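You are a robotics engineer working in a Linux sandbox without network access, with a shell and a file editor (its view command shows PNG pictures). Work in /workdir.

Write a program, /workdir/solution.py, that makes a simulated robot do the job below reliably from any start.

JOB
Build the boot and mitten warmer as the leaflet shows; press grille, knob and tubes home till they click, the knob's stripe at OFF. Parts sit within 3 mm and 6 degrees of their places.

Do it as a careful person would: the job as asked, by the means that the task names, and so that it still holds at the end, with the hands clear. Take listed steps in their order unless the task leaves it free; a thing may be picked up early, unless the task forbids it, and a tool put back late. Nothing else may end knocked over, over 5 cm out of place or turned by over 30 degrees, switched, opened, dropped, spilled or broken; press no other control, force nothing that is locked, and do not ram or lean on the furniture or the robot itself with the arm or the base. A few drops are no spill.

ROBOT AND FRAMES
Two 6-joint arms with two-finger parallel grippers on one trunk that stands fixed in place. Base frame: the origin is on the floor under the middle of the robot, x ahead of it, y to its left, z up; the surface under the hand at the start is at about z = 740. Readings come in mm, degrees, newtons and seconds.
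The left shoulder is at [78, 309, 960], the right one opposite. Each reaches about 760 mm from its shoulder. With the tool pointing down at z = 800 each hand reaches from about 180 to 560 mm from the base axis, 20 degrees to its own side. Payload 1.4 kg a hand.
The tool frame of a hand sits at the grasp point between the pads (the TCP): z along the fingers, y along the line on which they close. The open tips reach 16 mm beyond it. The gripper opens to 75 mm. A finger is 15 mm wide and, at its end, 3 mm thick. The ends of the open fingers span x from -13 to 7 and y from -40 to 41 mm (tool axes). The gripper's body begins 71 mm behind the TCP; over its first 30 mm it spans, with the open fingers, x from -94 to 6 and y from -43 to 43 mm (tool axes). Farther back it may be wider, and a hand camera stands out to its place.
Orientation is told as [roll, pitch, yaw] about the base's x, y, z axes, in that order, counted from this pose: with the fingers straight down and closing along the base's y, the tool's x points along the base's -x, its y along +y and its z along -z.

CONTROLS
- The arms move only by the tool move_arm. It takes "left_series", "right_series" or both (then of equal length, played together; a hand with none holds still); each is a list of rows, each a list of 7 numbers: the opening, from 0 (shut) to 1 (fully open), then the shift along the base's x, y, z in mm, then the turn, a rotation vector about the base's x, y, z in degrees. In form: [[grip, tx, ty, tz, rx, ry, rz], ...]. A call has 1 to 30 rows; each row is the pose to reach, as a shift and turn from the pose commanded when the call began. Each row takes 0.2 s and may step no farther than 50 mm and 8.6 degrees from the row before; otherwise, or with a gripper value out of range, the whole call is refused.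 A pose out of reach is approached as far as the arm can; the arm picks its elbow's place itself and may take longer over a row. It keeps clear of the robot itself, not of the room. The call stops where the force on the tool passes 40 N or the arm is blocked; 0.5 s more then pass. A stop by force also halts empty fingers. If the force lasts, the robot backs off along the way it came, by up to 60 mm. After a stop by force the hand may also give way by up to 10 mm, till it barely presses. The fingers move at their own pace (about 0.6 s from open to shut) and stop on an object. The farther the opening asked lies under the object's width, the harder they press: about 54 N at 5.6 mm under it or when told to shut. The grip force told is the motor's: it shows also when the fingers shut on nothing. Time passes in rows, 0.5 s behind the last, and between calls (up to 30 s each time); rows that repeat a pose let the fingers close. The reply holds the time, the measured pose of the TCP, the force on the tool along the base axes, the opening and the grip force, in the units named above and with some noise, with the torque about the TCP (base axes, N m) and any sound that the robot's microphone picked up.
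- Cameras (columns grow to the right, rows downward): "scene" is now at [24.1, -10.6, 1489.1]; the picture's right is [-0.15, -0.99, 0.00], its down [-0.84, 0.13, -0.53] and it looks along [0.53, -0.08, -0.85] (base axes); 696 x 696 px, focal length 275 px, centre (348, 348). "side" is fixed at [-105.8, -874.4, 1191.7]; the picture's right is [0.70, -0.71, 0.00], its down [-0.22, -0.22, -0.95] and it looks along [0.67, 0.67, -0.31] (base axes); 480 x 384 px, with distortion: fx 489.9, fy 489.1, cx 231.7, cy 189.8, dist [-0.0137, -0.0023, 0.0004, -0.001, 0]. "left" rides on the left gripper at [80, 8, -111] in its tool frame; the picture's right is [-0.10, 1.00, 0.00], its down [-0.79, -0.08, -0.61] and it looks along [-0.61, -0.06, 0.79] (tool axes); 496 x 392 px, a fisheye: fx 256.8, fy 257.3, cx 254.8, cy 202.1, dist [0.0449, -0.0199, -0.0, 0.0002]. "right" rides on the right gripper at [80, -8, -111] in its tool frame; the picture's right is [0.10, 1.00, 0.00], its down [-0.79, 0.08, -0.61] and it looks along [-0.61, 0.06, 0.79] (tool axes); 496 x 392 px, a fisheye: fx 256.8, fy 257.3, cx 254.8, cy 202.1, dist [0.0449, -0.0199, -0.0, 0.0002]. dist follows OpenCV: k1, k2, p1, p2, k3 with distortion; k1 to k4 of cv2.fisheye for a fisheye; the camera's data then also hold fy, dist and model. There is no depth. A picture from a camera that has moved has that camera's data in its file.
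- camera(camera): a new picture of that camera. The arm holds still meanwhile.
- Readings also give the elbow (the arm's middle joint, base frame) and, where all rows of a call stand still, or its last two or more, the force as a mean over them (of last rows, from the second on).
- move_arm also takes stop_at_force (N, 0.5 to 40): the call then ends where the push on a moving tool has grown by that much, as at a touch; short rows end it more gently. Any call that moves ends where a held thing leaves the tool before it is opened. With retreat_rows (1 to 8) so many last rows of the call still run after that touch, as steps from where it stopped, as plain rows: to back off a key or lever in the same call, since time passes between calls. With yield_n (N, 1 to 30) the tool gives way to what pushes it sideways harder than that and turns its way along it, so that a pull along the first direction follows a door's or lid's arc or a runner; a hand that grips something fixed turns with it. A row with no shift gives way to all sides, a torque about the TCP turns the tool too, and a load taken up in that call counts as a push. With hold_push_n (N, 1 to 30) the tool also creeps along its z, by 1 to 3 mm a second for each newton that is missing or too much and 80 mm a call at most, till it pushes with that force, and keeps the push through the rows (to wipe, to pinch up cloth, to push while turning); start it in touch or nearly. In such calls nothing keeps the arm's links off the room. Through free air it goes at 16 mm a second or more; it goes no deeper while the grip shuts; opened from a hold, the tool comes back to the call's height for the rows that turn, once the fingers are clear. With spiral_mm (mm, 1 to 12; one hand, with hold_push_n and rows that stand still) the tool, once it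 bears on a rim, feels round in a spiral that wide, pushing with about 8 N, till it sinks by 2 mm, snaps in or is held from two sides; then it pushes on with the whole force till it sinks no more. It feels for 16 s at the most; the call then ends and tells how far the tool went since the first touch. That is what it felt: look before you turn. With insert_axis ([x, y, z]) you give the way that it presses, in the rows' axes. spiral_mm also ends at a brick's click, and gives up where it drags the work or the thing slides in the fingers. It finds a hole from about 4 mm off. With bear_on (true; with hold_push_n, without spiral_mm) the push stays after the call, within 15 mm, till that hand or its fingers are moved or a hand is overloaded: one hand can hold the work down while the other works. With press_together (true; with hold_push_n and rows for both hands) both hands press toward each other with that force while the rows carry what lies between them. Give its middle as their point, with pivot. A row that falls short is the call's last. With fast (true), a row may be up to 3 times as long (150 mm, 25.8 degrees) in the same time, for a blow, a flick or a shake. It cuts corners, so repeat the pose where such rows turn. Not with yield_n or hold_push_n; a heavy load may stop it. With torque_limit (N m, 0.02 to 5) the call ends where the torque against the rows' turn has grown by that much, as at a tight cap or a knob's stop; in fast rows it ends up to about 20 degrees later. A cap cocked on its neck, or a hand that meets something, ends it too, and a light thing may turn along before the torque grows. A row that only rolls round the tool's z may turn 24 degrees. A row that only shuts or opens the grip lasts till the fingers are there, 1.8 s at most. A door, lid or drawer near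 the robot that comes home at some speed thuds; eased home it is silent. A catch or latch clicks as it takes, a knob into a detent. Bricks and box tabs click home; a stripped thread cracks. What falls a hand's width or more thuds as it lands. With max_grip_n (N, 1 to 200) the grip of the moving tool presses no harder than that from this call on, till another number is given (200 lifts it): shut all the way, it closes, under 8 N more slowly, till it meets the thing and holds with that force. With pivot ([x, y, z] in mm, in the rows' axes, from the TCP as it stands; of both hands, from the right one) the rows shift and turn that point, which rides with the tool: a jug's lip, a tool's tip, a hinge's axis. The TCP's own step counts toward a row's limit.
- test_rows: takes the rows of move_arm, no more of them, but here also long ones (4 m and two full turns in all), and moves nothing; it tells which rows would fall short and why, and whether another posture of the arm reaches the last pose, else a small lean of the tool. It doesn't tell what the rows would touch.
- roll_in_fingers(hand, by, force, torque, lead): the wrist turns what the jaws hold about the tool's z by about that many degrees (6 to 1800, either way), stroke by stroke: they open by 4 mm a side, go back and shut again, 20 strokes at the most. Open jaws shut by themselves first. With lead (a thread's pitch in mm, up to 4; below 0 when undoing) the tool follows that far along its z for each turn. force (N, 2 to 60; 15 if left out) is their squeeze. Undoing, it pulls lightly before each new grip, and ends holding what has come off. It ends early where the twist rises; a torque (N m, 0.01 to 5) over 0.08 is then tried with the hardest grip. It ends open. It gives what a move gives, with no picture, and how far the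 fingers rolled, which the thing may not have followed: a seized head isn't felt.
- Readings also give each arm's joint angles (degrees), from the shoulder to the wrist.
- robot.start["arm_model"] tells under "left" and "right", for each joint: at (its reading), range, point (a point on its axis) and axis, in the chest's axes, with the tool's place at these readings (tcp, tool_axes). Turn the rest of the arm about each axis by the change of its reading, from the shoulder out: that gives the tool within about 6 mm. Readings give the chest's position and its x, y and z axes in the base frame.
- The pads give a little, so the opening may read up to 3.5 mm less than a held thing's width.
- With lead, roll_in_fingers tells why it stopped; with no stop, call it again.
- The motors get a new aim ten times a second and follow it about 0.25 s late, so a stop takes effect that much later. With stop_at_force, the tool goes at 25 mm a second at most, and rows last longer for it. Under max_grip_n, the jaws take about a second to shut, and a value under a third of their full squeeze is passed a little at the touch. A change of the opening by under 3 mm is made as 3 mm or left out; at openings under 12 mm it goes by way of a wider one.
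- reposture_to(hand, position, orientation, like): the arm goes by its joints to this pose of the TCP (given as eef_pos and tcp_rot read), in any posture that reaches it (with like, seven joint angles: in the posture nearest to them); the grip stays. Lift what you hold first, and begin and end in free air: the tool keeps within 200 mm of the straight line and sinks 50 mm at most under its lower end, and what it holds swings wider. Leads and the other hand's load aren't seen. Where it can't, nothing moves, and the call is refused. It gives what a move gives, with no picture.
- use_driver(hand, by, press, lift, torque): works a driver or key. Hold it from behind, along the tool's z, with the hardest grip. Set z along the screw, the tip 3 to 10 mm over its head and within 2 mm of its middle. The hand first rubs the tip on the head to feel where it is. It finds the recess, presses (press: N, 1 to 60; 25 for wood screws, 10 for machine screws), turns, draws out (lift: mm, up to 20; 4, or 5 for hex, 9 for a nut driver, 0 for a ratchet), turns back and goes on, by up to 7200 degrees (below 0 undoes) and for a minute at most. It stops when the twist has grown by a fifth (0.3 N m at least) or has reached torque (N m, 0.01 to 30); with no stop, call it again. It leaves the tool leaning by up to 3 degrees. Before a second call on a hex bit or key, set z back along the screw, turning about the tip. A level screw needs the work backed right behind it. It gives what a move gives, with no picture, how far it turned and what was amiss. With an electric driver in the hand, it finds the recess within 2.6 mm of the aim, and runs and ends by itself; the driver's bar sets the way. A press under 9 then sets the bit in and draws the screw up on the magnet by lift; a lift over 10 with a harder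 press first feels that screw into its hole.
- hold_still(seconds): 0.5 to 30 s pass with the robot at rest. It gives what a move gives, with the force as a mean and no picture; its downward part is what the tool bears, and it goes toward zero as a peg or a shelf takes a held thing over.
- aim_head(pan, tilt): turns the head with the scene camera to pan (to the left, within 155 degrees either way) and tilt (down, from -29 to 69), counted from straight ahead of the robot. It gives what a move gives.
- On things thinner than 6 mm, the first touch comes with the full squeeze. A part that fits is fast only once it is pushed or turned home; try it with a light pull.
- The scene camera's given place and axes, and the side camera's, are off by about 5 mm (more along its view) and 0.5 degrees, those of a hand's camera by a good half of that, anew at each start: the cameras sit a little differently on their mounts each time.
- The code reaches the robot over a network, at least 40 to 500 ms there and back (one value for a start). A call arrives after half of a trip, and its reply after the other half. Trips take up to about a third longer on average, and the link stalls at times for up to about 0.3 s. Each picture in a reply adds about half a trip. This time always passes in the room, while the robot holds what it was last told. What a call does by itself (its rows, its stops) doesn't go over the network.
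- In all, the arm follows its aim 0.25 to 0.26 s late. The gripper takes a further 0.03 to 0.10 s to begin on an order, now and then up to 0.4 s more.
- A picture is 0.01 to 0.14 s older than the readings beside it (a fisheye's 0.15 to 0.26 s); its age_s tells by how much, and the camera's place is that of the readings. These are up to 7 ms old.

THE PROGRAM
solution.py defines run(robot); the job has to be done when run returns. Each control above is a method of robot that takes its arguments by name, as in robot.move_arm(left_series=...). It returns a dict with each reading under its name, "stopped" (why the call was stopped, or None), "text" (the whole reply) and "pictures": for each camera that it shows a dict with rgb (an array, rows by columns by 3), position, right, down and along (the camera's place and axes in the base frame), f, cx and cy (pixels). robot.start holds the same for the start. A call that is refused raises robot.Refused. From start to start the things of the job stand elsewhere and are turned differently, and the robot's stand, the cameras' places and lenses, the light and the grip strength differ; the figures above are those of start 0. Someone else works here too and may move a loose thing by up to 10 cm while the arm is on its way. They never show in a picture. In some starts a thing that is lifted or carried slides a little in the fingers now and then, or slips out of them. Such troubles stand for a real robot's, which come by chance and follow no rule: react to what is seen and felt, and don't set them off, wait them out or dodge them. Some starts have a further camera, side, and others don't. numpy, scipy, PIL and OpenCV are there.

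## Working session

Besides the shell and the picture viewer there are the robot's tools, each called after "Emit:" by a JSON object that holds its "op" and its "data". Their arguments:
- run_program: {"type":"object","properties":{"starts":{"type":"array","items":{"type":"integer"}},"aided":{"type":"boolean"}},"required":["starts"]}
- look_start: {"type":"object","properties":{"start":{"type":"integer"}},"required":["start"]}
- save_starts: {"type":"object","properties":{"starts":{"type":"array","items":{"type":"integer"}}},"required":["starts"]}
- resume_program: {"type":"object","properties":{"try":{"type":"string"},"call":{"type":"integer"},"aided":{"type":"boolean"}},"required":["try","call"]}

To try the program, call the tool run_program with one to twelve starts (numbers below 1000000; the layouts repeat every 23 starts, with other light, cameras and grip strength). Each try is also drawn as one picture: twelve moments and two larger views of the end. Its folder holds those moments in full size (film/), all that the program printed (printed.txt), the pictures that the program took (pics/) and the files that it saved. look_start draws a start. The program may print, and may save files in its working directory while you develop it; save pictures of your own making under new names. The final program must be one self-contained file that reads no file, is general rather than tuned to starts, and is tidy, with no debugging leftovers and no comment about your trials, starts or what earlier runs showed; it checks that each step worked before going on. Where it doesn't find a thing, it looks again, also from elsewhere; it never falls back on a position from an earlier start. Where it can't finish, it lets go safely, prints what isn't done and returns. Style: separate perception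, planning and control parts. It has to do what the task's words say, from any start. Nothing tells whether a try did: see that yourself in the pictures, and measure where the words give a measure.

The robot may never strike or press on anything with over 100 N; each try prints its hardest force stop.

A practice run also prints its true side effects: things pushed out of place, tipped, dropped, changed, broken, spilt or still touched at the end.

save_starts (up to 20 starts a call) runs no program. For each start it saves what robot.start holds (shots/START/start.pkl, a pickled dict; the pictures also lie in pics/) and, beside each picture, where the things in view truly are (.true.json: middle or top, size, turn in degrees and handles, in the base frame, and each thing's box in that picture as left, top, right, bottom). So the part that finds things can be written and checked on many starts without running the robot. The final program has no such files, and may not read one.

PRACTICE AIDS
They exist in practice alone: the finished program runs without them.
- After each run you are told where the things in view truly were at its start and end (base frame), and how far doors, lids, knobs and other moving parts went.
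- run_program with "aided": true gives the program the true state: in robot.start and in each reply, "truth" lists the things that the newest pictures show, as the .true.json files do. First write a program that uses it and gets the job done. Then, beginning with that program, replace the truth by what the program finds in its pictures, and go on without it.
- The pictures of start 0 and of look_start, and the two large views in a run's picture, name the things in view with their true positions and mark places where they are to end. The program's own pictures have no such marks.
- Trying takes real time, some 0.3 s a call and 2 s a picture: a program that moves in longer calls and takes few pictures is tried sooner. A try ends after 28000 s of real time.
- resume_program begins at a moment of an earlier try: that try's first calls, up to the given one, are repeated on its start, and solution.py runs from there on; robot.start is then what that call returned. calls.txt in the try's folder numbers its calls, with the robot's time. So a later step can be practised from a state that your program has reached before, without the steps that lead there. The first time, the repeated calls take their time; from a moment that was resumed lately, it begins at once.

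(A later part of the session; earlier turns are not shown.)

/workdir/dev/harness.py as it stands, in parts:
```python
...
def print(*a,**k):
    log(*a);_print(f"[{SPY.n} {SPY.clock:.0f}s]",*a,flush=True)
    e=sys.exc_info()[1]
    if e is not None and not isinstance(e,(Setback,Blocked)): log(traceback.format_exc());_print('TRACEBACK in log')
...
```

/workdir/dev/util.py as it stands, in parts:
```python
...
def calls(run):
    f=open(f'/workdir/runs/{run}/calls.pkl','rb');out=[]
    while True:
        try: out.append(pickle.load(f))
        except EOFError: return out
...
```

View /workdir/view/a.png

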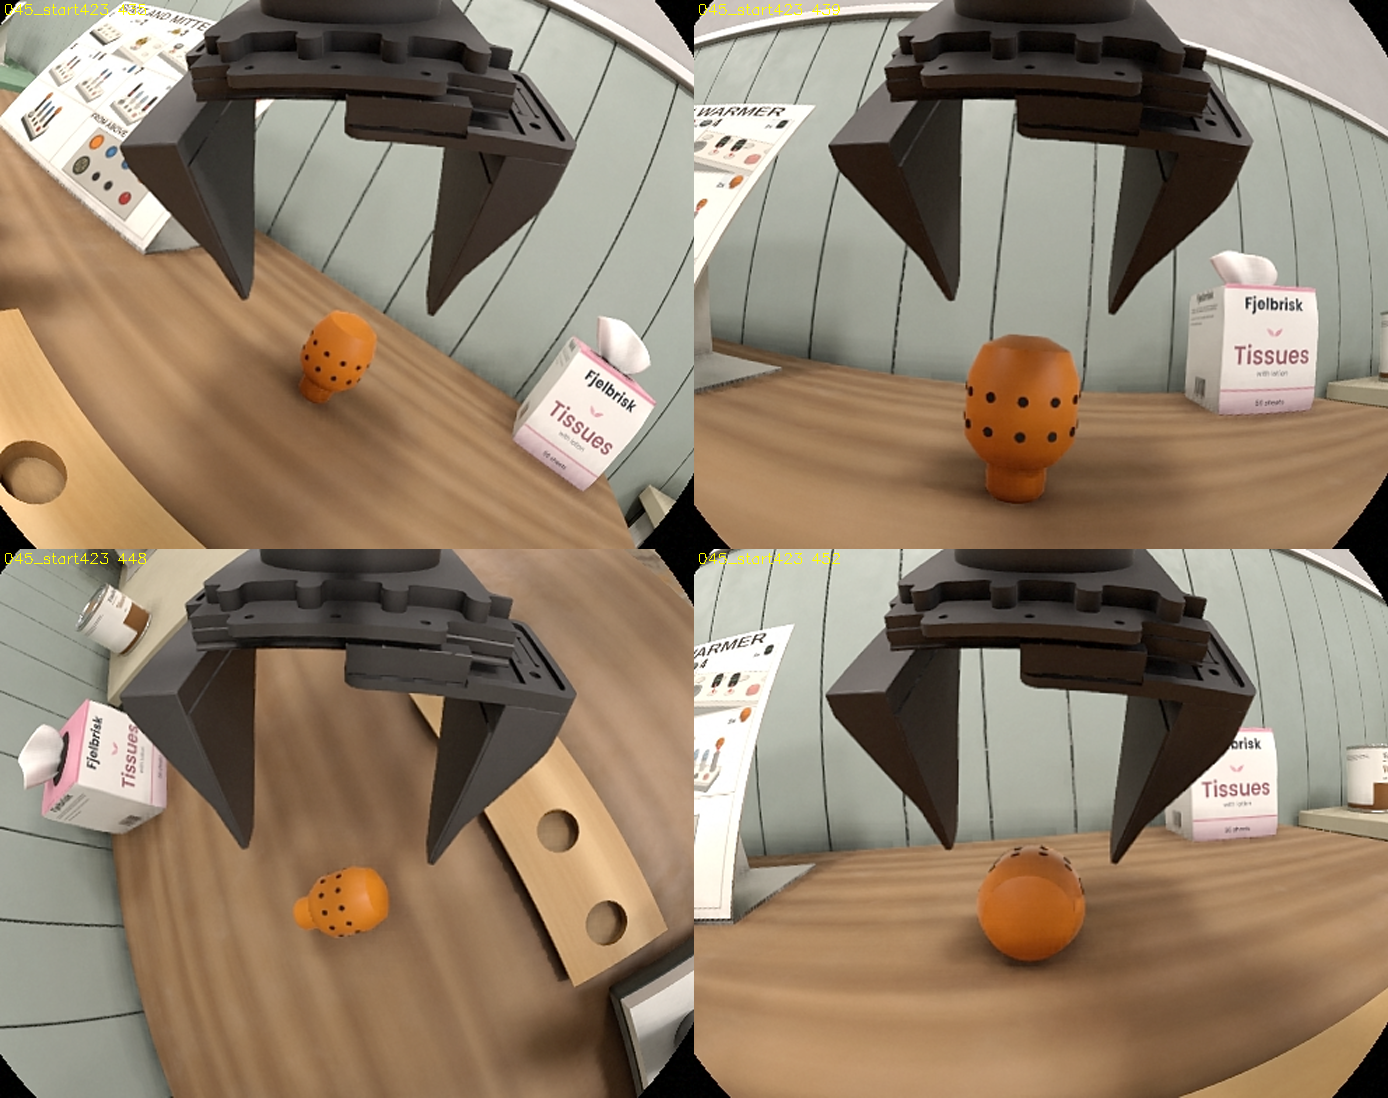

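```bash
cd /workdir/dev; cat util.py st.py; python - <<'E'
from util import *
C=calls('045_start423')
for n in range(436,445):
    name,kw,rep=C[n]
    print(n,name,{k:(np.round(v,1).tolist() if k.endswith('series') and len(v)<4 else (len(v) if k.endswith('series') else v)) for k,v in kw.items()})
    print('   ',rep.get('right_eef_pos'),rep.get('right_tcp_rot'),rep.get('right_width'),rep.get('right_force'),rep.get('stopped'))
    for t in rep.get('truth',[]) or []:
        if 'boot' in str(t.get('name','')) : print('     ',t)
E
```

```text
import sys,os,pickle,json,glob,time
sys.path.insert(0,'/workdir/dev')
from core import *
np.set_printoptions(precision=2,suppress=True,linewidth=220)
def truth(i):
    th={}
    for f in glob.glob(f'/workdir/shots/{i}/pics/*.true.json'):
        for t in json.load(open(f))['things']: th[(t['name'],tuple(t['centre']))]=t
    return list(th.values())
def tpose(t):
    T=shift(t['centre'])@turn(2,t['yaw']*DEG)
    return T@turn(0,t["tilt"]*DEG) if t['tilt'] else T
def told(c):
    T=shift(c['position']);T[:3,:3]=Rotation.from_matrix(np.array([c['right'],c['down'],c['along']]).T).as_matrix();return T
def rq(r,side): return np.radians(np.array(r[side+'_joint angles'])[[0,1,3,4,5,6]])
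def start(i): return pickle.load(open(f'/workdir/shots/{i}/start.pkl','rb'))
def oldlog(f):
    log=pickle.load(open(f,'rb'));last=None;out=[];prev=None
    for kind,side,p,R,r in log:
        if kind in('move','start'): prev=last;last=r
        else: out.append((side,r['pictures'][side],last,prev))
    return out
def canvas(view,S=2,gamma=.75):
    im=(255*(np.clip(view.rgb,0,255)/255.)**gamma).astype(np.uint8)[:,:,::-1].copy()
    return cv2.resize(im,None,fx=S,fy=S,interpolation=cv2.INTER_CUBIC)
def dots(im,view,P,col,S=2,r=0):
    for u in view.pixels(P):
        if abs(u).max()<3000: cv2.circle(im,tuple(int(v) for v in np.round((u+.5)*S-.5)),r,col,-1)
def tile(ims,cols,out):
    h=max(i.shape[0] for i in ims);w=max(i.shape[1] for i in ims)
    S=np.zeros((h*((len(ims)+cols-1)//cols),w*cols,3),np.uint8)
    for k,i in enumerate(ims): S[k//cols*h:k//cols*h+i.shape[0],k%cols*w:k%cols*w+i.shape[1]]=i
    cv2.imwrite(out,S)
SH={'fan impeller':IMPELLER,'fan grille':GRILLE,'timer knob':KNOB,'charcoal cartridge':CARTRIDGE,'short air tube':SHORT_TUBE,'long air tube':LONG_TUBE,'mitten nozzle':MITTEN,'boot nozzle':BOOT,'blower base':BASE,'tube board':TUBE_BOARD,'nozzle rack':NOZZLE_RACK}
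def tshape(t):
    s=SH[t['name']];T=tpose(t)
    if isinstance(s,Block): T[2,3]=s.top
    return s,T
def calls(run):
    f=open(f'/workdir/runs/{run}/calls.pkl','rb');out=[]
    while True:
        try: out.append(pickle.load(f))
        except EOFError: return out
class Stub:
    def camera(s,camera): return s.reply
    def hold_still(s,seconds): return s.still
def replay(run,until=10**9):
    """yields n, builder, camera name, view for all pictures of a run (base and calibration only)"""
    C=calls(run);r=Stub();r.start=C[0][2];b=Builder(r)
    for n,(name,kw,rep) in enumerate(C[1:until],1):
        if name=='camera':
            r.reply=rep;v=b.eyes.look(kw['camera']);yield n,b,kw['camera'],v
        else:
            for s in MIRROR:
                if s+'_series' in kw: b.arms[s].read(rep);b.arms[s].command=b.arms[s].q
def crop(v,P,half,S=6):
    u=v.pixels(np.array(P,float));x,y=int(u[0]),int(u[1])
    return lambda im: cv2.copyMakeBorder(im,half*S,half*S,half*S,half*S,0)[y*S:(y+2*half)*S,x*S:(x+2*half)*S][::-1,::-1]
"""load a saved state offline"""
from util import *
import core
def named(): return {k:v for k,v in vars(core).items() if isinstance(v,Shape) or (isinstance(v,type) and v.__module__==Shape.__module__)}
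def state(run,n):
    r=Stub();r.start=calls0(run);b=Builder(r)
    objs=dict(named(),SPY=r,grasps=b.grasp_planner.grasps)
    class U(pickle.Unpickler):
        def persistent_load(s,k): return objs[k]
    b.__dict__.update(U(open(f'/workdir/runs/{run}/state{n}.pkl','rb')).load())
    return b
def calls0(run): return pickle.load(open(f'/workdir/runs/{run}/calls.pkl','rb'))[2]
436 move_arm {'right_series': 8}
    [782.1, -369.6, 844.9] [-4.4, -64.3, -2.6] 64.0 [-19.5, 1.5, 3.1] None
      {'name': 'boot nozzle', 'centre': [580.0, -189.0, 927.0], 'size': [46.0, 46.0, 69.0], 'yaw': -160.0, 'tilt': 0, 'foot_top_z': [892.0, 961.0]}
      {'name': 'boot nozzle', 'centre': [794.0, -370.0, 774.0], 'size': [46.0, 46.0, 69.0], 'yaw': 26.0, 'tilt': 0, 'foot_top_z': [740.0, 809.0]}
437 move_arm {'right_series': 6}
    [781.5, -370.7, 839.6] [-3.9, -64.0, -3.1] 64.0 [-3.9, 1.1, 0.2] None
      {'name': 'boot nozzle', 'centre': [580.0, -189.0, 927.0], 'size': [46.0, 46.0, 69.0], 'yaw': -160.0, 'tilt': 0, 'foot_top_z': [892.0, 961.0]}
      {'name': 'boot nozzle', 'centre': [794.0, -370.0, 774.0], 'size': [46.0, 46.0, 69.0], 'yaw': 26.0, 'tilt': 0, 'foot_top_z': [740.0, 809.0]}
438 hold_still {'seconds': 0.5}
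    [781.6, -370.6, 839.8] [-3.9, -64.0, -3.1] 64.0 [-3.0, 0.3, -0.1] None
      {'name': 'boot nozzle', 'centre': [580.0, -189.0, 927.0], 'size': [46.0, 46.0, 69.0], 'yaw': -160.0, 'tilt': 0, 'foot_top_z': [892.0, 961.0]}
      {'name': 'boot nozzle', 'centre': [794.0, -370.0, 774.0], 'size': [46.0, 46.0, 69.0], 'yaw': 26.0, 'tilt': 0, 'foot_top_z': [740.0, 809.0]}
439 camera {'camera': 'right'}
    None None None None None
      {'name': 'boot nozzle', 'centre': [580.0, -189.0, 927.0], 'size': [46.0, 46.0, 69.0], 'yaw': -160.0, 'tilt': 0, 'foot_top_z': [892.0, 961.0]}
      {'name': 'boot nozzle', 'centre': [794.0, -370.0, 774.0], 'size': [46.0, 46.0, 69.0], 'yaw': 26.0, 'tilt': 0, 'foot_top_z': [740.0, 809.0]}
440 move_arm {'right_series': 13}
    [783.5, -370.7, 812.1] [-4.6, -64.5, -2.4] 64.0 [-2.7, -0.4, 0.6] None
      {'name': 'boot nozzle', 'centre': [580.0, -189.0, 927.0], 'size': [46.0, 46.0, 69.0], 'yaw': -160.0, 'tilt': 0, 'foot_top_z': [892.0, 961.0]}
      {'name': 'boot nozzle', 'centre': [794.0, -370.0, 774.0], 'size': [46.0, 46.0, 69.0], 'yaw': 26.0, 'tilt': 0, 'foot_top_z': [740.0, 809.0]}
441 move_arm {'right_series': [[0.0, 0.0, 0.0, 0.0, 0.0, 0.0, 0.0]]}
    [785.3, -371.0, 819.2] [-4.7, -65.2, -2.4] 0.0 [-2.9, -0.2, 1.0] None
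      {'name': 'boot nozzle', 'centre': [580.0, -189.0, 927.0], 'size': [46.0, 46.0, 69.0], 'yaw': -160.0, 'tilt': 0, 'foot_top_z': [892.0, 961.0]}
      {'name': 'boot nozzle', 'centre': [764.0, -365.0, 764.0], 'size': [46.0, 46.0, 69.0], 'yaw': 59.0, 'tilt': 69, 'foot_top_z': [722.0, 807.0]}
442 move_arm {'right_series': [[0.2, 0.0, 0.0, 0.0, 0.0, 0.0, 0.0]]}
    [784.7, -371.1, 816.8] [-4.6, -64.8, -2.5] 15.0 [-4.8, -0.4, 0.3] None
      {'name': 'boot nozzle', 'centre': [580.0, -189.0, 927.0], 'size': [46.0, 46.0, 69.0], 'yaw': -160.0, 'tilt': 0, 'foot_top_z': [892.0, 961.0]}
      {'name': 'boot nozzle', 'centre': [754.0, -364.0, 763.0], 'size': [46.0, 46.0, 69.0], 'yaw': 80.0, 'tilt': 90, 'foot_top_z': [731.0, 796.0]}
443 move_arm {'right_series': 4}
    [783.2, -371.3, 839.5] [-4.5, -64.3, -2.5] 15.0 [-1.3, 0.1, -1.2] None
      {'name': 'boot nozzle', 'centre': [580.0, -189.0, 927.0], 'size': [46.0, 46.0, 69.0], 'yaw': -160.0, 'tilt': 0, 'foot_top_z': [892.0, 961.0]}
      {'name': 'boot nozzle', 'centre': [754.0, -364.0, 763.0], 'size': [46.0, 46.0, 69.0], 'yaw': 80.0, 'tilt': 90, 'foot_top_z': [731.0, 796.0]}
444 move_arm {'right_series': 18}
    [214.1, -518.5, 1031.4] [0.1, -10.2, -54.9] 15.0 [2.8, -1.6, 2.3] None
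      {'name': 'boot nozzle', 'centre': [580.0, -189.0, 927.0], 'size': [46.0, 46.0, 69.0], 'yaw': -160.0, 'tilt': 0, 'foot_top_z': [892.0, 961.0]}
      {'name': 'boot nozzle', 'centre': [754.0, -364.0, 763.0], 'size': [46.0, 46.0, 69.0], 'yaw': 80.0, 'tilt': 90, 'foot_top_z': [731.0, 796.0]}
```

```bash
cd /workdir; for d in runs/*_start*; do s=${d##*start}; s=${s%%_*}; if [ $((s % 23)) -eq 9 ]; then echo "== $d"; grep -h "next_move: boot\|Setback" $d/log.txt 2>/dev/null | cut -c1-200 | tail -8; tail -1 $d/printed.txt | cut -c1-100; fi; done 2>/dev/null | tail -80
```

```text
== runs/018_start32
[ 39    96] UNDONE ['impeller', 'grille', 'knob', 'cartridge', 'cartridge', 'short tube', 'short tub
== runs/023_start55
[18 46s] UNDONE ['impeller', 'grille', 'knob', 'cartridge', 'cartridge', 'short tube', 'short tube',
== runs/024_start55
[315   738]  next_move: boot nozzle right cost 2.3 sure True from [ 485. -380.  776.] lean 30 roll -1 to (111.0, 38.0) lean 31 hold -0 open 57 
[318   750]  next_move: boot nozzle right cost 2.3 sure True from [ 484. -380.  778.] lean 30 roll -1 to (111.0, 38.0) lean 31 hold -0 open 57 
[336   787]  next_move: boot nozzle right cost 21.8 sure False from [ 805. -366.  774.] lean 62 roll 0 to [420.  40. 774.] lean 63 hold 21 open 54 
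[338   792]  next_move: boot nozzle right cost 24.0 sure False from [ 806. -366.  774.] lean 63 roll -0 to [420.  40. 774.] lean 63 hold 21 open 54 
[353   826]  next_move: boot nozzle left cost 2.8 sure True from [420.  40. 774.] lean 40 roll 0 to (-111.0, 38.0) lean 40 hold -0 open 57 
[356   837]  next_move: boot nozzle left cost 2.7 sure True from [419.  38. 776.] lean 40 roll 0 to (-111.0, 38.0) lean 40 hold -0 open 57 
[379 890s] UNDONE [] real 1168s cpu 39s pics 97
== runs/034_start9
[402   757]  next_move: boot nozzle right cost 2.8 sure True from [ 472. -383.  777.] lean 34 roll -1 to (111.0, 38.0) lean 35 hold -0 open 57 
[405   765]  next_move: boot nozzle right cost 2.8 sure True from [ 471. -384.  777.] lean 33 roll -1 to (111.0, 38.0) lean 35 hold -0 open 57 
[425   798]  next_move: boot nozzle right cost 17.2 sure True from [ 794. -371.  774.] lean 67 roll 0 to (-111.0, 38.0) lean 68 hold 19 open 57 
[428   804]  next_move: boot nozzle right cost 26.2 sure False from [ 792. -371.  774.] lean 63 roll -0 to [420.  20. 774.] lean 63 hold 21 open 54 
[447   837]  next_move: boot nozzle left cost 3.2 sure True from [420.  20. 774.] lean 48 roll 0 to (-111.0, 38.0) lean 48 hold -0 open 57 
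[451   850]  next_move: boot nozzle left cost 3.2 sure True from [421.  19. 776.] lean 47 roll 0 to (-111.0, 38.0) lean 48 hold -0 open 57 
[479 902s] UNDONE [] real 1290s cpu 52s pics 102
== runs/035_start101
[506  1121]  next_move: boot nozzle right cost 3.4 sure True from [ 409. -322.  763.] lean 38 roll -0 to (111.0, 38.0) lean 50 hold -0 open 57 
[526  1161]  next_move: boot nozzle right cost 26.7 sure False from [ 784. -369.  774.] lean 62 roll -0 to [400.   0. 774.] lean 63 hold 21 open 54 
[529  1168]  next_move: boot nozzle right cost 29.1 sure False from [ 784. -366.  774.] lean 63 roll -0 to [400.   0. 774.] lean 63 hold 21 open 54 
[535  1182] Setback: something is in the fingers' way.
[536  1184]  next_move: boot nozzle right cost 34.9 sure False from [ 785. -367.  773.] lean 68 roll -0 to [400.   0. 774.] lean 68 hold 21 open 54 cpu 4s
[539  1193]  next_move: boot nozzle right cost 32.8 sure False from [ 786. -367.  773.] lean 68 roll 0 to [400.   0. 774.] lean 68 hold 21 open 54 cpu 4s
[556  1236]  next_move: boot nozzle left cost 3.0 sure True from [400.  -1. 774.] lean 42 roll 0 to (-111.0, 38.0) lean 42 hold -0 open 57 
[560  1249]  next_move: boot nozzle left cost 3.0 sure True from [412.  77. 775.] lean 43 roll -0 to (-111.0, 38.0) lean 42 hold -0 open 57 
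[588 1311s] UNDONE [] real 2241s cpu 77s pics 122
== runs/037_start308
[501  1108] Setback: the mitten nozzle cannot be reached.
[512  1131] Setback: the fingers did not close on the mitten nozzle.
[518  1142] Setback: the mitten nozzle cannot be reached.
[521  1146] Setback: the mitten nozzle cannot be reached.
[645  1425]  next_move: boot nozzle right cost 2.6 sure True from [ 474. -384.  776.] lean 30 roll -0 to (111.0, 38.0) lean 30 hold -0 open 57 
[649  1437]  next_move: boot nozzle right cost 2.6 sure True from [ 473. -384.  778.] lean 30 roll -0 to (111.0, 38.0) lean 30 hold -0 open 57 
[669  1477]  next_move: boot nozzle right cost 3.3 sure True from [ 481. -540.  774.] lean 50 roll 0 to (-111.0, 38.0) lean 50 hold -0 open 57 
[672  1484]  next_move: boot nozzle right cost 3.3 sure True from [ 479. -541.  776.] lean 50 roll -0 to (-111.0, 38.0) lean 50 hold -0 open 57 
[698 1543s] UNDONE [] real 2011s cpu 130s pics 150
== runs/043_start400
[453   941] Setback: the boot nozzle cannot be reached.
[456   944] Setback: the boot nozzle cannot be reached.
[459   947] Setback: the boot nozzle cannot be reached.
[462   950] Setback: the boot nozzle cannot be reached.
[465   953] Setback: the boot nozzle cannot be reached.
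[468   956] Setback: the boot nozzle cannot be reached.
[471   959] Setback: the boot nozzle cannot be reached.
[474   962] Setback: the boot nozzle cannot be reached.
[475 966s] UNDONE ['boot nozzle'] real 1358s cpu 56s pics 108
== runs/044_start400
[425   923] Setback: the fingers did not close on the boot nozzle.
[429   931]  next_move: boot nozzle right cost 26.5 sure False from [ 810. -374.  773.] lean 65 roll -0 to [440. 160. 774.] lean 65 hold 30 open 54 
[432   937]  next_move: boot nozzle right cost 27.1 sure False from [ 812. -376.  773.] lean 65 roll -0 to [440. 160. 774.] lean 65 hold 30 open 54 
[436   945] Setback: the boot nozzle is not as expected.
[439   952]  next_move: boot nozzle right cost 33.1 sure False from [ 813. -460.  774.] lean 73 roll 0 to [460. 160. 774.] lean 73 hold 29 open 54 cpu 3s
[442   961]  next_move: boot nozzle right cost 35.5 sure False from [ 814. -460.  774.] lean 70 roll -0 to [460. 160. 774.] lean 70 hold 29 open 54 
[465  1011]  next_move: boot nozzle left cost 3.0 sure True from [460. 162. 774.] lean 42 roll 0 to (-111.0, 38.0) lean 43 hold -0 open 57 
[468  1019]  next_move: boot nozzle left cost 3.0 sure True from [458. 160. 775.] lean 42 roll 0 to (-111.0, 38.0) lean 43 hold -0 open 57 
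[496 1076s] UNDONE [] real 209s cpu 17s pics 20
== runs/045_start423
[598  1223]  next_move: boot nozzle right cost 35.3 sure True from [ 749. -374.  762.] lean 55 roll -24 to [ 460. -340.  774.] lean 35 hold 19 open 57 cpu 7s
[602  1239] Setback: the boot nozzle lies otherwise than planned.
[608  1250]  next_move: boot nozzle right cost 47.4 sure True from [ 749. -375.  762.] lean 50 roll 21 to [ 460. -340.  774.] lean 40 hold 19 open 57 cpu 8s
[612  1265] Setback: the boot nozzle lies otherwise than planned.
[618  1276]  next_move: boot nozzle right cost 51.0 sure True from [ 749. -375.  762.] lean 51 roll 22 to [ 460. -340.  774.] lean 40 hold 19 open 57 cpu 8s
[622  1291] Setback: the boot nozzle lies otherwise than planned.
[628  1301]  next_move: boot nozzle right cost 39.3 sure True from [ 749. -375.  762.] lean 55 roll -24 to [ 460. -340.  774.] lean 35 hold 19 open 57 cpu 9s
[632  1318] Setback: the boot nozzle lies otherwise than planned.
[634 1324s] UNDONE ['boot nozzle'] real 1982s cpu 194s pics 161
```

```bash
cd /workdir; cat src/a_geometry.py src/b_robot.py
```

```text
"""Builds the boot and mitten warmer with a two-armed robot.

Parts of this file: geometry, the models of robot and kit, calibration, perception,
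planning, control, and the job itself.  Lengths are in mm, angles in radians unless a
name says degrees, and a pose is a 4 x 4 matrix.
"""
import itertools
import re
from contextlib import suppress
from dataclasses import dataclass
from functools import cache, cached_property, partial

import cv2
import numpy as np
from scipy.spatial.transform import Rotation

# ======================================================================================
# Geometry
# ======================================================================================

UP = np.array([0.0, 0.0, 1.0])
DEG = np.pi / 180


def unit(v):
    v = np.asarray(v, float)
    return v / (np.linalg.norm(v, axis=-1, keepdims=True) + 1e-12)


def turn(axis, angle):
    """Poses that turn about coordinate axis 0, 1 or 2; the angle may be an array."""
    angle = np.asarray(angle, float)
    i, j = (axis + 1) % 3, (axis + 2) % 3
    T = np.zeros(angle.shape + (4, 4))
    T[..., axis, axis] = T[..., 3, 3] = 1
    T[..., i, i] = T[..., j, j] = np.cos(angle)
    T[..., j, i] = np.sin(angle)
    T[..., i, j] = -np.sin(angle)
    return T


def shift(x, y=None, z=None):
    """Poses that shift by a vector, or by three (arrays of) coordinates."""
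    v = np.asarray(x, float) if y is None else np.stack(np.broadcast_arrays(x, y, z), -1)
    T = np.zeros(v.shape[:-1] + (4, 4)) + np.eye(4)
    T[..., :3, 3] = v
    return T


def twist(x):
    """Poses from six numbers: a shift and a rotation vector."""
    x = np.asarray(x, float)
    T = shift(x[..., :3])
    turns = Rotation.from_rotvec(x[..., 3:].reshape(-1, 3)).as_matrix()
    T[..., :3, :3] = turns.reshape(x.shape[:-1] + (3, 3))
    return T


def untwist(T):
    turns = Rotation.from_matrix(T[..., :3, :3].reshape(-1, 3, 3)).as_rotvec()
    return np.concatenate([T[..., :3, 3], turns.reshape(T.shape[:-2] + (3,))], -1)


def inverse(T):
    out = np.zeros_like(T)
    out[..., :3, :3] = np.swapaxes(T[..., :3, :3], -1, -2)
    out[..., :3, 3] = -(out[..., :3, :3] @ T[..., :3, 3:])[..., 0]
    out[..., 3, 3] = 1
    return out


def apply(T, points):
    """Points (..., M, 3) moved by poses (..., 4, 4)."""
    return np.asarray(points, float) @ np.swapaxes(T[..., :3, :3], -1, -2) + T[..., None, :3, 3]


def origin(T):
    return T[..., :3, 3]


def heading_of(T):
    return np.arctan2(T[..., 1, 0], T[..., 0, 0])


def lean_of(T):
    """The angle between a pose's z axis and the vertical."""
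    return np.arccos(np.clip(T[..., 2, 2], -1, 1))


def wrap(angle):
    return (angle + np.pi) % (2 * np.pi) - np.pi


def difference(A, B):
    """The shift and the turn, both in the outer axes, that lead from pose A to pose B."""
    d = untwist(B @ inverse(A))
    d[..., :3] = origin(B) - origin(A)
    return d


def within(A, B, mm, degrees):
    """Whether two poses differ by less than some shift and turn along each axis."""
    return (np.abs(difference(A, B)) < np.repeat([mm, degrees * DEG], 3)).all()


def displaced(T, d):
    """Pose T shifted and turned about its own origin, in the outer axes."""
    out = twist(d) @ T
    out[..., :3, 3] = origin(T) + np.asarray(d)[..., :3]
    return out


def between(A, B, shares):
    return displaced(A, np.asarray(shares, float)[:, None] * difference(A, B))


def aligned(T, axis):
    """Pose T turned by the least about its origin so that its z points along an axis."""
    swing = np.cross(T[:3, 2], unit(axis))
    angle = np.arctan2(np.linalg.norm(swing), T[:3, 2] @ unit(axis))
    about = unit(swing) if np.linalg.norm(swing) > 1e-6 else T[:3, 0]
    return displaced(T, np.r_[0, 0, 0, about * angle])


def spun_like(T, model):
    """Pose T turned about its own z until it differs least from another pose."""
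    return shift(origin(T) - origin(model)) @ aligned(model, T[:3, 2])


def variances(mm, degrees):
    """The covariance of a pose from deviations of its shift and turn (one or three each)."""
    return np.diag(np.r_[np.ones(3) * mm, np.ones(3) * DEG * degrees] ** 2)


def carried_over(covariance, frame, point):
    """A covariance given about a frame's origin and in its axes, about a point in outer axes."""
    lever = np.cross(np.eye(3), point - origin(frame)).T
    A = np.block([[np.eye(3), lever], [np.zeros((3, 3)), np.eye(3)]])
    A = A @ np.kron(np.eye(2), frame[:3, :3])
    return A @ covariance @ A.T


def grid(*values):
    """All combinations of the values, as one flat array for each argument."""
    return [g.ravel() for g in np.meshgrid(*values, indexing="ij")]


def spokes(count):
    """Unit vectors, evenly spaced round the z axis."""
    return turn(2, np.arange(count) * 2 * np.pi / count)[:, :3, 0]


@dataclass
class Solid:
    """A box (three half sizes) or a cylinder along z (radius and half length)."""
    pose: np.ndarray
    half: tuple

    def distance(self, points):
        local = np.abs((points - origin(self.pose)) @ self.pose[:3, :3])
        if len(self.half) == 2:
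            local = np.stack([np.hypot(local[..., 0], local[..., 1]), local[..., 2]], -1)
        beyond = local - self.half
        return np.linalg.norm(np.maximum(beyond, 0), axis=-1) + np.minimum(beyond.max(-1), 0)

    def hides(self, eye, points, margin):
        """Which points the solid, grown by a margin, hides from an eye."""
        start = (eye - origin(self.pose)) @ self.pose[:3, :3]
        way = (points - eye) @ self.pose[:3, :3] + 1e-9
        half = np.array(self.half) + margin
        flat = slice(0, 3) if len(half) == 3 else slice(2, 3)
        limit = half if len(half) == 3 else half[1]
        middle, span = -start[flat] / way[:, flat], limit / np.abs(way[:, flat])
        enters, leaves = (middle - span).max(1), (middle + span).min(1)
        if len(half) == 2:
            square = (way[:, :2] ** 2).sum(1)
            middle = -(way[:, :2] @ start[:2]) / square
            depth = middle ** 2 - (start[:2] @ start[:2] - half[0] ** 2) / square
            span = np.sign(depth) * np.sqrt(np.abs(depth))
            enters, leaves = np.maximum(enters, middle - span), np.minimum(leaves, middle + span)
        return np.maximum(enters, 0) < np.minimum(leaves, 1)

    def corners(self):
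        """Points whose hull is the solid."""
        if len(self.half) == 2:
            local = np.concatenate([self.half[0] * spokes(20) + self.half[1] * end * UP
                                    for end in (-1, 1)])
        else:
            local = np.stack(grid([-1, 1], [-1, 1], [-1, 1]), -1) * self.half
        return apply(self.pose, local)

    @cached_property
    def bounds(self):
        corners = self.corners()
        return corners.min(0), corners.max(0)


def clearance(centres, radii, solids, enough=30.0):
    """The least gap between each set of balls (..., M, 3) and the solids, up to `enough`."""
    radii = np.broadcast_to(radii, centres.shape[:-1]).ravel()
    points = centres.reshape(-1, 3)
    gaps = np.full(len(points), enough)
    lowest = points[:, 2] - radii - enough
    for solid in solids:
        low, high = solid.bounds
        near = np.flatnonzero(lowest < high[2])
        for k in (0, 1):
            reach = radii[near] + enough + (high[k] - low[k]) / 2
            near = near[np.abs(points[near, k] - (high[k] + low[k]) / 2) < reach]
        if len(near):
            gaps[near] = np.minimum(gaps[near], solid.distance(points[near]) - radii[near])
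    return gaps.reshape(centres.shape[:-1]).min(-1)


# ======================================================================================
# Model of the robot
# ======================================================================================

MIRROR = {"left": -1.0, "right": 1.0}
OTHER = {"left": "right", "right": "left"}
JOINT_LOW = np.array([-100, -60, 26, -88, 2, -118]) * DEG
JOINT_HIGH = np.array([110, 118, 175, 88, 178, 118]) * DEG
STIFFNESS = np.array([80, 80, 80, 10, 10, 10]) * 1000.0      # N mm per radian
FLEX = np.array([6, 7, 6, 5, 4, 4]) / 100       # of the links, as a share of the motors' give
SHOULDER_OFFSET, UPPER_ARM, WRIST_LINK = 20.0, 264.0, 74.0
FOREARM = np.array([-60.0, 0.0, 245.0])
WRIST_TO_TOOL = np.array([44.0, 0.0, 166.3])
LINK_MASSES = ((1.3, (0, 0, 132)), (1.0, (-30, 0, 122)), (0.45, (0, 0, 37)), (0.37, (0, 0, 0)),
               (0.73, (15, 0, 82)))                          # kg, and where it is centred
FULL_OPENING = 75.0
POINTING_DOWN = turn(1, np.pi)
PINCH = np.array([0.0, 0.0, 8.0])           # the spot of the pads that is set on a part
FINGER_LEVEL = 80 * DEG                     # the lean at which a finger's outer face is level
TRUNK = [Solid(shift(0, 0, 1200), (60, 330)), Solid(shift(50, 0, 875), (120, 425, 22))]
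BODY_ROOM = [Solid(shift(50, 0, 800), (140, 425, 100)),     # what the hand is not let into
             *(Solid(shift(60, y, 950), (80, 60)) for y in (-300, 300))]


def shoulder(side):
    return np.array([60.0, -300.0 * MIRROR[side], 960.0])


def within_reach(spots):
    """Which of some spots on the table a hand may possibly get at."""
    return np.any([np.linalg.norm((spots - shoulder(side))[:, :2], axis=1) < 810
                   for side in MIRROR], 0)


def link_frames(side, q):
    """The frames of the six joints and of the tool, for joint angles (..., 6)."""
    s = MIRROR[side]
    frames = [shift(shoulder(side)) @ turn(2, s * q[..., 0])]
    for j, link in ((1, [SHOULDER_OFFSET, 0, 0]), (2, [0, 0, UPPER_ARM]), (3, FOREARM)):
        frames.append(frames[-1] @ shift(link) @ turn(1, q[..., j]))
    frames.append(frames[-1] @ shift(0, 0, WRIST_LINK) @ turn(0, s * (q[..., 4] - np.pi / 2)))
    frames.append(frames[-1] @ turn(2, s * q[..., 5]))
    frames.append(frames[-1] @ shift(WRIST_TO_TOOL))
    return frames


def forward(side, q):
    return link_frames(side, q)[-1]


def solve_joints(side, T):
    """Joint angles for tool poses; out of reach, the elbow's lies under its limit."""
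    s = MIRROR[side]
    wrist = origin(T) - T[..., :3, :3] @ WRIST_TO_TOOL - shoulder(side)
    azimuth = np.arctan2(wrist[..., 1], wrist[..., 0])
    M = turn(2, -azimuth) @ T
    pitch = np.arctan2(M[..., 0, 2], M[..., 2, 2]) % (2 * np.pi)
    u = np.hypot(wrist[..., 0], wrist[..., 1]) - SHOULDER_OFFSET - WRIST_LINK * np.sin(pitch)
    v = wrist[..., 2] - WRIST_LINK * np.cos(pitch)
    fore = np.linalg.norm(FOREARM)
    cosine = (u * u + v * v - UPPER_ARM ** 2 - fore ** 2) / (2 * UPPER_ARM * fore)
    bend = np.arccos(np.clip(cosine, -1, 1))
    lift = np.arctan2(u, v) - np.arctan2(fore * np.sin(bend), UPPER_ARM + fore * np.cos(bend))
    elbow = bend + np.arctan2(-FOREARM[0], FOREARM[2])
    return np.stack([s * azimuth, lift, elbow, pitch - lift - elbow,
                     np.pi / 2 + s * np.arcsin(np.clip(-M[..., 1, 2], -1, 1)),
                     s * np.arctan2(M[..., 1, 0], M[..., 1, 1])], -1)


def joint_margin(q):
    """How many degrees the joints are from their limits; a nearly straight elbow counts less."""
    room = np.minimum(q - JOINT_LOW, JOINT_HIGH - q) / DEG
    room[..., 2] = np.minimum(room[..., 2], ((q[..., 2] - JOINT_LOW[2]) / DEG - 2) / 3)
    return room.min(-1)


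def drawn_in(q, elbow):
    """Postures with the wrist drawn towards the shoulder until the elbow is bent to an angle."""
    return q + np.multiply.outer(np.maximum(elbow - q[..., 2], 0), [0, -0.49, 1, -0.51, 0, 0])


def joint_axes(side, frames):
    s = MIRROR[side]
    return [sign * frames[j][..., :3, axis]
            for j, (axis, sign) in enumerate(((2, s), (1, 1), (1, 1), (1, 1), (0, s), (2, s)))]


def joint_torques(side, q, force, point):
    """The joint torques (N mm) with which the hand exerts a force at a point."""
    frames = link_frames(side, q)
    return np.array([axis @ np.cross(point - origin(frames[j]), force)
                     for j, axis in enumerate(joint_axes(side, frames))])


def gravity_torques(side, q):
    """Roughly the torques (N m) that the arm's own weight puts on its joints."""
    frames = link_frames(side, q)
    axes = joint_axes(side, frames)
    torques, weight, moment = np.zeros(q.shape), 0, 0
    for j, (mass, centre) in reversed(list(enumerate(LINK_MASSES, 1))):
        weight += 9.81 * mass
        moment = moment + 9.81 * mass * apply(frames[j], [centre])[..., 0, :]
        lever = (moment - weight * origin(frames[j])) / 1000
        torques[..., j] = axes[j][..., 1] * lever[..., 0] - axes[j][..., 0] * lever[..., 1]
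    return torques


def tool_pose(heading, tilt):
    """The tool at the origin, its fingers leaning from straight down towards a heading."""
    return turn(2, heading) @ turn(1, -np.asarray(tilt, float)) @ POINTING_DOWN


def finger_thickness(z):
    return np.interp(z, [-50, 16], [25, 3])


def finger_balls():
    """Balls (x, y, z, radius) that fill a finger, y counted outwards from its pad."""
    balls = []
    for z in (14.5, 11, 6, 0, -7, -15, -24, -35, -48, -61):
        r = min(finger_thickness(z) / 2, 12)
        back = np.interp(z, [-58, -36, 8, 16], [-94, -50, -14, -7])
        count = int(np.ceil((7 - back - 2 * r) / max(1.6 * r, 5))) + 1
        balls += [(x, r, z, r) for x in np.linspace(back + r, 7 - r, count)]
    return np.array(balls)


FINGER_BALLS = finger_balls()


def nominal_camera(side):
    """The hand camera's pose in the tool frame as designed."""
    s = -MIRROR[side]
    axes = np.array([[-0.0973 * s, 0.9953, 0], [-0.787, -0.0766 * s, -0.612],
                     [-0.6095, -0.0595 * s, 0.7905]]).T
    T = shift(80, 8 * s, -111.5)
    T[:3, :3] = Rotation.from_matrix(axes).as_matrix()
    return T


def hand_balls(side, opening):
    """Centres, in the tool frame, and radii of balls that fill the hand and its camera.

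    With several openings, there is a set of centres for each.
    """
    fingers = np.r_[FINGER_BALLS, FINGER_BALLS * [1, -1, 1, 1]]
    body = [(x, y, -80, 13) for x in (-83, -57, -31, -5) for y in (-32, -11, 11, 32)]
    body += [(-44, 0, z, 32) for z in (-105, -130, -155)] + [(-84, 0, -100, 20)]
    body += [(x, -8 * MIRROR[side], -119, 9) for x in (-4, 12, 28, 44, 60)]
    camera = apply(nominal_camera(side), np.stack(grid([-6, 6], [-6, 6], [-14, -2]), -1))
    balls = np.r_[fingers, body, np.c_[camera, np.full(8, 7.5)]]
    apart = np.zeros((len(balls), 3))
    apart[:len(fingers), 1] = np.sign(fingers[:, 1]) / 2
    return balls[:, :3] + np.multiply.outer(opening, apart), balls[:, 3]


LINK_BALLS = (
    (1, [(0, 0, z, 42) for z in (90, 150, 210)] + [(0, 0, 264, 58)]),
    (2, [(-55, 0, z, 40) for z in (10, 60, 110, 160, 205)] + [(-60, 0, 245, 45)]),
    (3, [(-62, 0, 74, 40), (-35, 0, 55, 38), (0, 0, 35, 38), (0, 0, 74, 42)]),
)


def link_balls(side, q):
    """Centres and radii of balls that fill the arm between shoulder and hand."""
    frames = link_frames(side, q)
    centres = [apply(frames[j], np.array(balls)[:, :3]) for j, balls in LINK_BALLS]
    radii = np.array([ball[3] for _, balls in LINK_BALLS for ball in balls], float)
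    return np.concatenate(centres, -2), radii
```

```bash
cd /workdir; cat src/h_control.py; cat dev/res.py
```

```text
# ======================================================================================
# Control of one arm
# ======================================================================================

class Blocked(Exception):
    """An arm could not make a move."""


class Arm:
    """Moves one hand.  Poses are true ones, except for `command`, which is as the motors see it."""

    ROWS_A_CALL = 30
    DITHER = np.array([1, 1, -1, 1, 1, 1]) * 0.5 * DEG      # shakes the joints free of friction

    def __init__(self, robot, side, calibration):
        self.robot, self.side, self.calibration = robot, side, calibration
        self.q, self.play, self.bias = None, np.zeros(6), np.zeros(6)
        self.width, self.overstretched = None, False
        self.sounds = []            # of latches, each with the posture in which it was heard
        self.read(robot.start)
        self.command = self.q.copy()
        self.opening = self.width

    def read(self, reply):
        pose = shift(reply[self.side + "_eef_pos"])
        pose[:3, :3] = Rotation.from_euler("xyz", reply[self.side + "_tcp_rot"], True).as_matrix()
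        q = solve_joints(self.side, pose @ POINTING_DOWN)
        if self.q is not None:
            self.play = np.clip(self.play + (q - self.q) / (0.15 * DEG), -1, 1)
        self.q, self.width = q, reply[self.side + "_width"]
        self.overstretched = reply[self.side + "_joint angles"][3] < 20
        self.sounds += [(sound, q) for sound in re.findall("snap|pop", reply.get("heard") or "")]

    def listen(self):
        """The sounds since the last time, each with the place of the hand."""
        sounds, self.sounds = self.sounds, []
        return [(sound, origin(self.calibration.tool(self.side, q))) for sound, q in sounds]

    def tool(self):
        return self.calibration.tool(self.side, self.q - FLEX * (self.command - self.q), self.play)

    def joints_for(self, pose):
        return self.calibration.joints(self.side, pose, self.play)

    def send(self, postures, opening=None):
        """Commands some postures, one a row."""
        postures = np.clip(drawn_in(np.array(postures), JOINT_LOW[2]), JOINT_LOW, JOINT_HIGH)
        self.opening = self.opening if opening is None else opening
        rows, last = [], self.command
        for q in postures:
            step = difference(forward(self.side, last), forward(self.side, q))
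            far, turned = np.linalg.norm(step.reshape(2, 3), axis=1)
            count = int(max(far / 46, turned / (8 * DEG))) + 1
            rows += list(np.linspace(last, q, count + 1)[1:])
            last = q
        for k in range(0, len(rows), self.ROWS_A_CALL):
            q = np.array(rows[k:k + self.ROWS_A_CALL])
            steps = difference(forward(self.side, self.command), forward(self.side, q))
            grip = np.full(len(q), np.clip(self.opening / FULL_OPENING, 0, 1))
            series = np.c_[grip, steps[:, :3], steps[:, 3:] / DEG].tolist()
            reply = self.robot.move_arm(**{self.side + "_series": series})
            self.command = q[-1]
            self.read(reply)
            if reply["stopped"] or "out of reach" in reply["text"] or self.overstretched:
                self.resync()
                raise Blocked(reply["stopped"] or "a pose is out of reach")

    def resync(self):
        """Makes the robot's commanded pose, which a stop leaves unknown, the present one.

        An elbow that is straight, or has snapped through, is bent and raised on that occasion.
        """
        self.command = self.q
        if self.overstretched:
            self.command = drawn_in(self.q, 75 * DEG) + np.array([0, -14, 0, 14, 0, 0]) * DEG
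        self.bias = np.zeros(6)
        pose = forward(self.side, self.command)
        turns = Rotation.from_matrix((pose @ inverse(POINTING_DOWN))[:3, :3]).as_euler("xyz", True)
        with suppress(self.robot.Refused):
            self.read(self.robot.reposture_to(hand=self.side, position=origin(pose).tolist(),
                                              orientation=turns.tolist(),
                                              like=np.insert(self.command / DEG, 2, 0).tolist()))

    def settle(self):
        """Waits until the arm is at rest even in a picture, which lags behind the readings."""
        self.read(self.robot.hold_still(seconds=0.5))

    def set_opening(self, opening):
        self.send([self.command], opening)

    def follow(self, postures, gaps, opening=None):
        """Goes along a planned way, the slower the nearer it comes to things."""
        tools = forward(self.side, postures)
        steps = difference(tools[:-1], tools[1:])
        far = np.linalg.norm(steps[:, :3], axis=1)
        turned = np.linalg.norm(steps[:, 3:], axis=1)
        pace = np.clip(0.9 * np.minimum(gaps[:-1], gaps[1:]), 12, 44)
        time = np.r_[0, np.cumsum(np.maximum(far / pace, turned / (pace / 44 * 7.8 * DEG)) + 1e-6)]
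        moments = np.linspace(0, time[-1], int(time[-1]) + 2)[1:]
        self.bias = np.zeros(6)
        self.send(np.stack([np.interp(moments, time, joint) for joint in postures.T], -1), opening)
        if np.abs(difference(tools[-1], forward(self.side, self.q))[:3]).max() > 25:
            self.resync()
            raise Blocked("the arm fell short of its way")

    def pushing(self, force, point):
        """By how much the command must lead the joints for a point of the tool to exert a force."""
        point = apply(self.tool(), [point])[0]
        return joint_torques(self.side, self.q, force, point) * (1 + FLEX) / STIFFNESS

    def steer(self, stages, point=PINCH, dither=1.0, circling=0.0):
        """Goes straight through stages: a pose, a downward force at a point, a number of rows.

        With `circling`, a level force of that size goes round and round meanwhile.
        """
        pose, postures = self.tool(), []
        lead = self.command - self.joints_for(pose)
        for next_pose, force, rows in stages:
            shares = np.arange(1, rows + 1) / rows
            next_lead = self.pushing(-force * UP, point) + self.bias
            postures += list(self.joints_for(between(pose, next_pose, shares))
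                             + lead + shares[:, None] * (next_lead - lead))
            pose, lead = next_pose, next_lead
        row = np.arange(len(postures))
        fading = np.clip(row[::-1] / 3, 0, 1)[:, None]
        sideways = np.array([self.pushing(np.eye(3)[k], point) for k in (0, 1)])
        round_about = np.c_[np.cos(row * np.pi / 3), np.sin(row * np.pi / 3)] @ sideways
        shaking = (-1.0) ** row[:, None] * self.DITHER
        self.send(postures + fading * (dither * shaking + circling * round_about))

    def hover(self, pose, rows=3):
        """Goes to a pose in free air, and learns by how much the joints fall short there."""
        self.steer([(pose, 0, rows), (pose, 0, 5)])
        self.bias = self.bias + 0.6 * np.clip(self.joints_for(pose) - self.q, -DEG, DEG)

    def relax(self):
        """Takes all force off whatever the hand holds or touches."""
        self.steer([(self.tool(), 0, 5)], dither=0.6)

    def rise(self, by, along=None):
        """Goes up as far as the joints allow, by default along the pads."""
        tool = self.tool()
        heights = np.linspace(by, 0, 11)
        poses = shift(heights[:, None] * (rising(tool) if along is None else along)) @ tool
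        margins = joint_margin(self.joints_for(poses))
        k = np.argmax(margins >= min(margins[-1], 0))
        self.steer([(poses[k], 0, int(heights[k] / 8) + 1)], dither=0)


class Insertion:
    """Feels a held part into its seat.  Offsets are those of its foot from the seat's mouth."""

    HOVER = 7.0
    TOUCH = 3.0                     # N
    RUBS = (1.1, 1.6, 2.2)
    PRESSES = (21.0, 27.0)

    def __init__(self, arm, grasp, goal, seat):
        to_foot = shift(0, 0, -seat.kind.length / 2)
        self.arm, self.goal, self.depth = arm, goal, seat.depth
        self.at_mouth = shift(0, 0, seat.depth) @ goal @ grasp
        self.foot = origin(inverse(grasp) @ to_foot)
        self.mouth = apply(self.at_mouth, [self.foot])[0]
        self.tolerance = min(0.45 * seat.depth, 8)

    def tool_at(self, aside, height):
        return shift(*aside[:2], height) @ self.at_mouth

    def offset(self):
        return apply(self.arm.tool(), [self.foot])[0] - self.mouth

    def steer(self, aside, stages, **options):
        stages = [(self.tool_at(aside, height), force, rows) for height, force, rows in stages]
        self.arm.steer(stages, self.foot, **options)
        return self.offset()[2]

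    def is_in(self, by=None):
        offset = self.offset()
        return -offset[2] > (by or self.depth - self.tolerance) and np.linalg.norm(offset[:2]) < 14

    def seek(self, aside):
        """Sets the part down and rubs it round until it drops in; tells whether it did."""
        self.arm.hover(self.tool_at(aside, self.HOVER))
        rim = 0.0
        height = self.steer(aside, [(-1, 0, 6), (-1, self.TOUCH, 5)])
        for force in (*self.RUBS, None):
            if height < rim - 2.5:
                height = rim = self.sink(-self.depth, 1.3 * self.TOUCH)
            if self.is_in() or force is None or np.linalg.norm(self.offset()[:2] - aside[:2]) > 7:
                break
            rim = height if abs(height - rim) > 2.5 else rim
            height = self.steer(aside, [(rim - 1, self.TOUCH, 14)], dither=0, circling=force)
        return self.is_in()

    def mount(self, aside):
        """Lowers a nozzle into its tube; tells whether it has entered.

        A small sideways push unlatches a tube, so the nozzle is neither rubbed round nor
        pushed to the bottom, but is left to sink the rest of the way by its weight.
        """
        self.arm.hover(self.tool_at(aside, self.HOVER))
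        self.steer(aside, [(-4.5, 0, 6), (-4.5, 0, 5)])
        self.sink(4.5 - self.depth, 0)
        return self.is_in(5.5)

    def sink(self, floor, force):
        """Lowers the part from where it has got to."""
        aside = self.offset()
        rows = int(np.clip((aside[2] - floor) / 2, 1, 8))
        return self.steer(aside, [(floor, 0, rows), (floor, force, 7)])

    def withdraw(self):
        here = self.offset()
        self.steer(here, [(here[2], 0, 3), (max(here[2], 0) + SEAT_RISE, 0, 4)], dither=0.5)

    def press(self):
        """Presses and eases off, and again harder if the part has not snapped in."""
        here = self.offset()
        for force in self.PRESSES:
            stages = [(here[2], force, 7), (here[2], force, 3), (here[2], 0, 8)]
            try:
                self.steer(here, stages, dither=0.6)
            except Blocked:
                self.steer(here, [(here[2], 0, 5)], dither=0.6)
            if self.arm.sounds and self.arm.sounds[-1][0] == "snap":
                break

    def resists_pull(self):
        here = self.offset()
        lifted = self.steer(here, [(here[2], -4, 3), (here[2], -4, 5)]) - here[2]
        self.steer(here, [(here[2], 0, 4), (here[2], self.TOUCH, 3), (here[2], 0, 3)])
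        return lifted < 2.5
RESUME='/workdir/runs/043_start400/state414.pkl'
```

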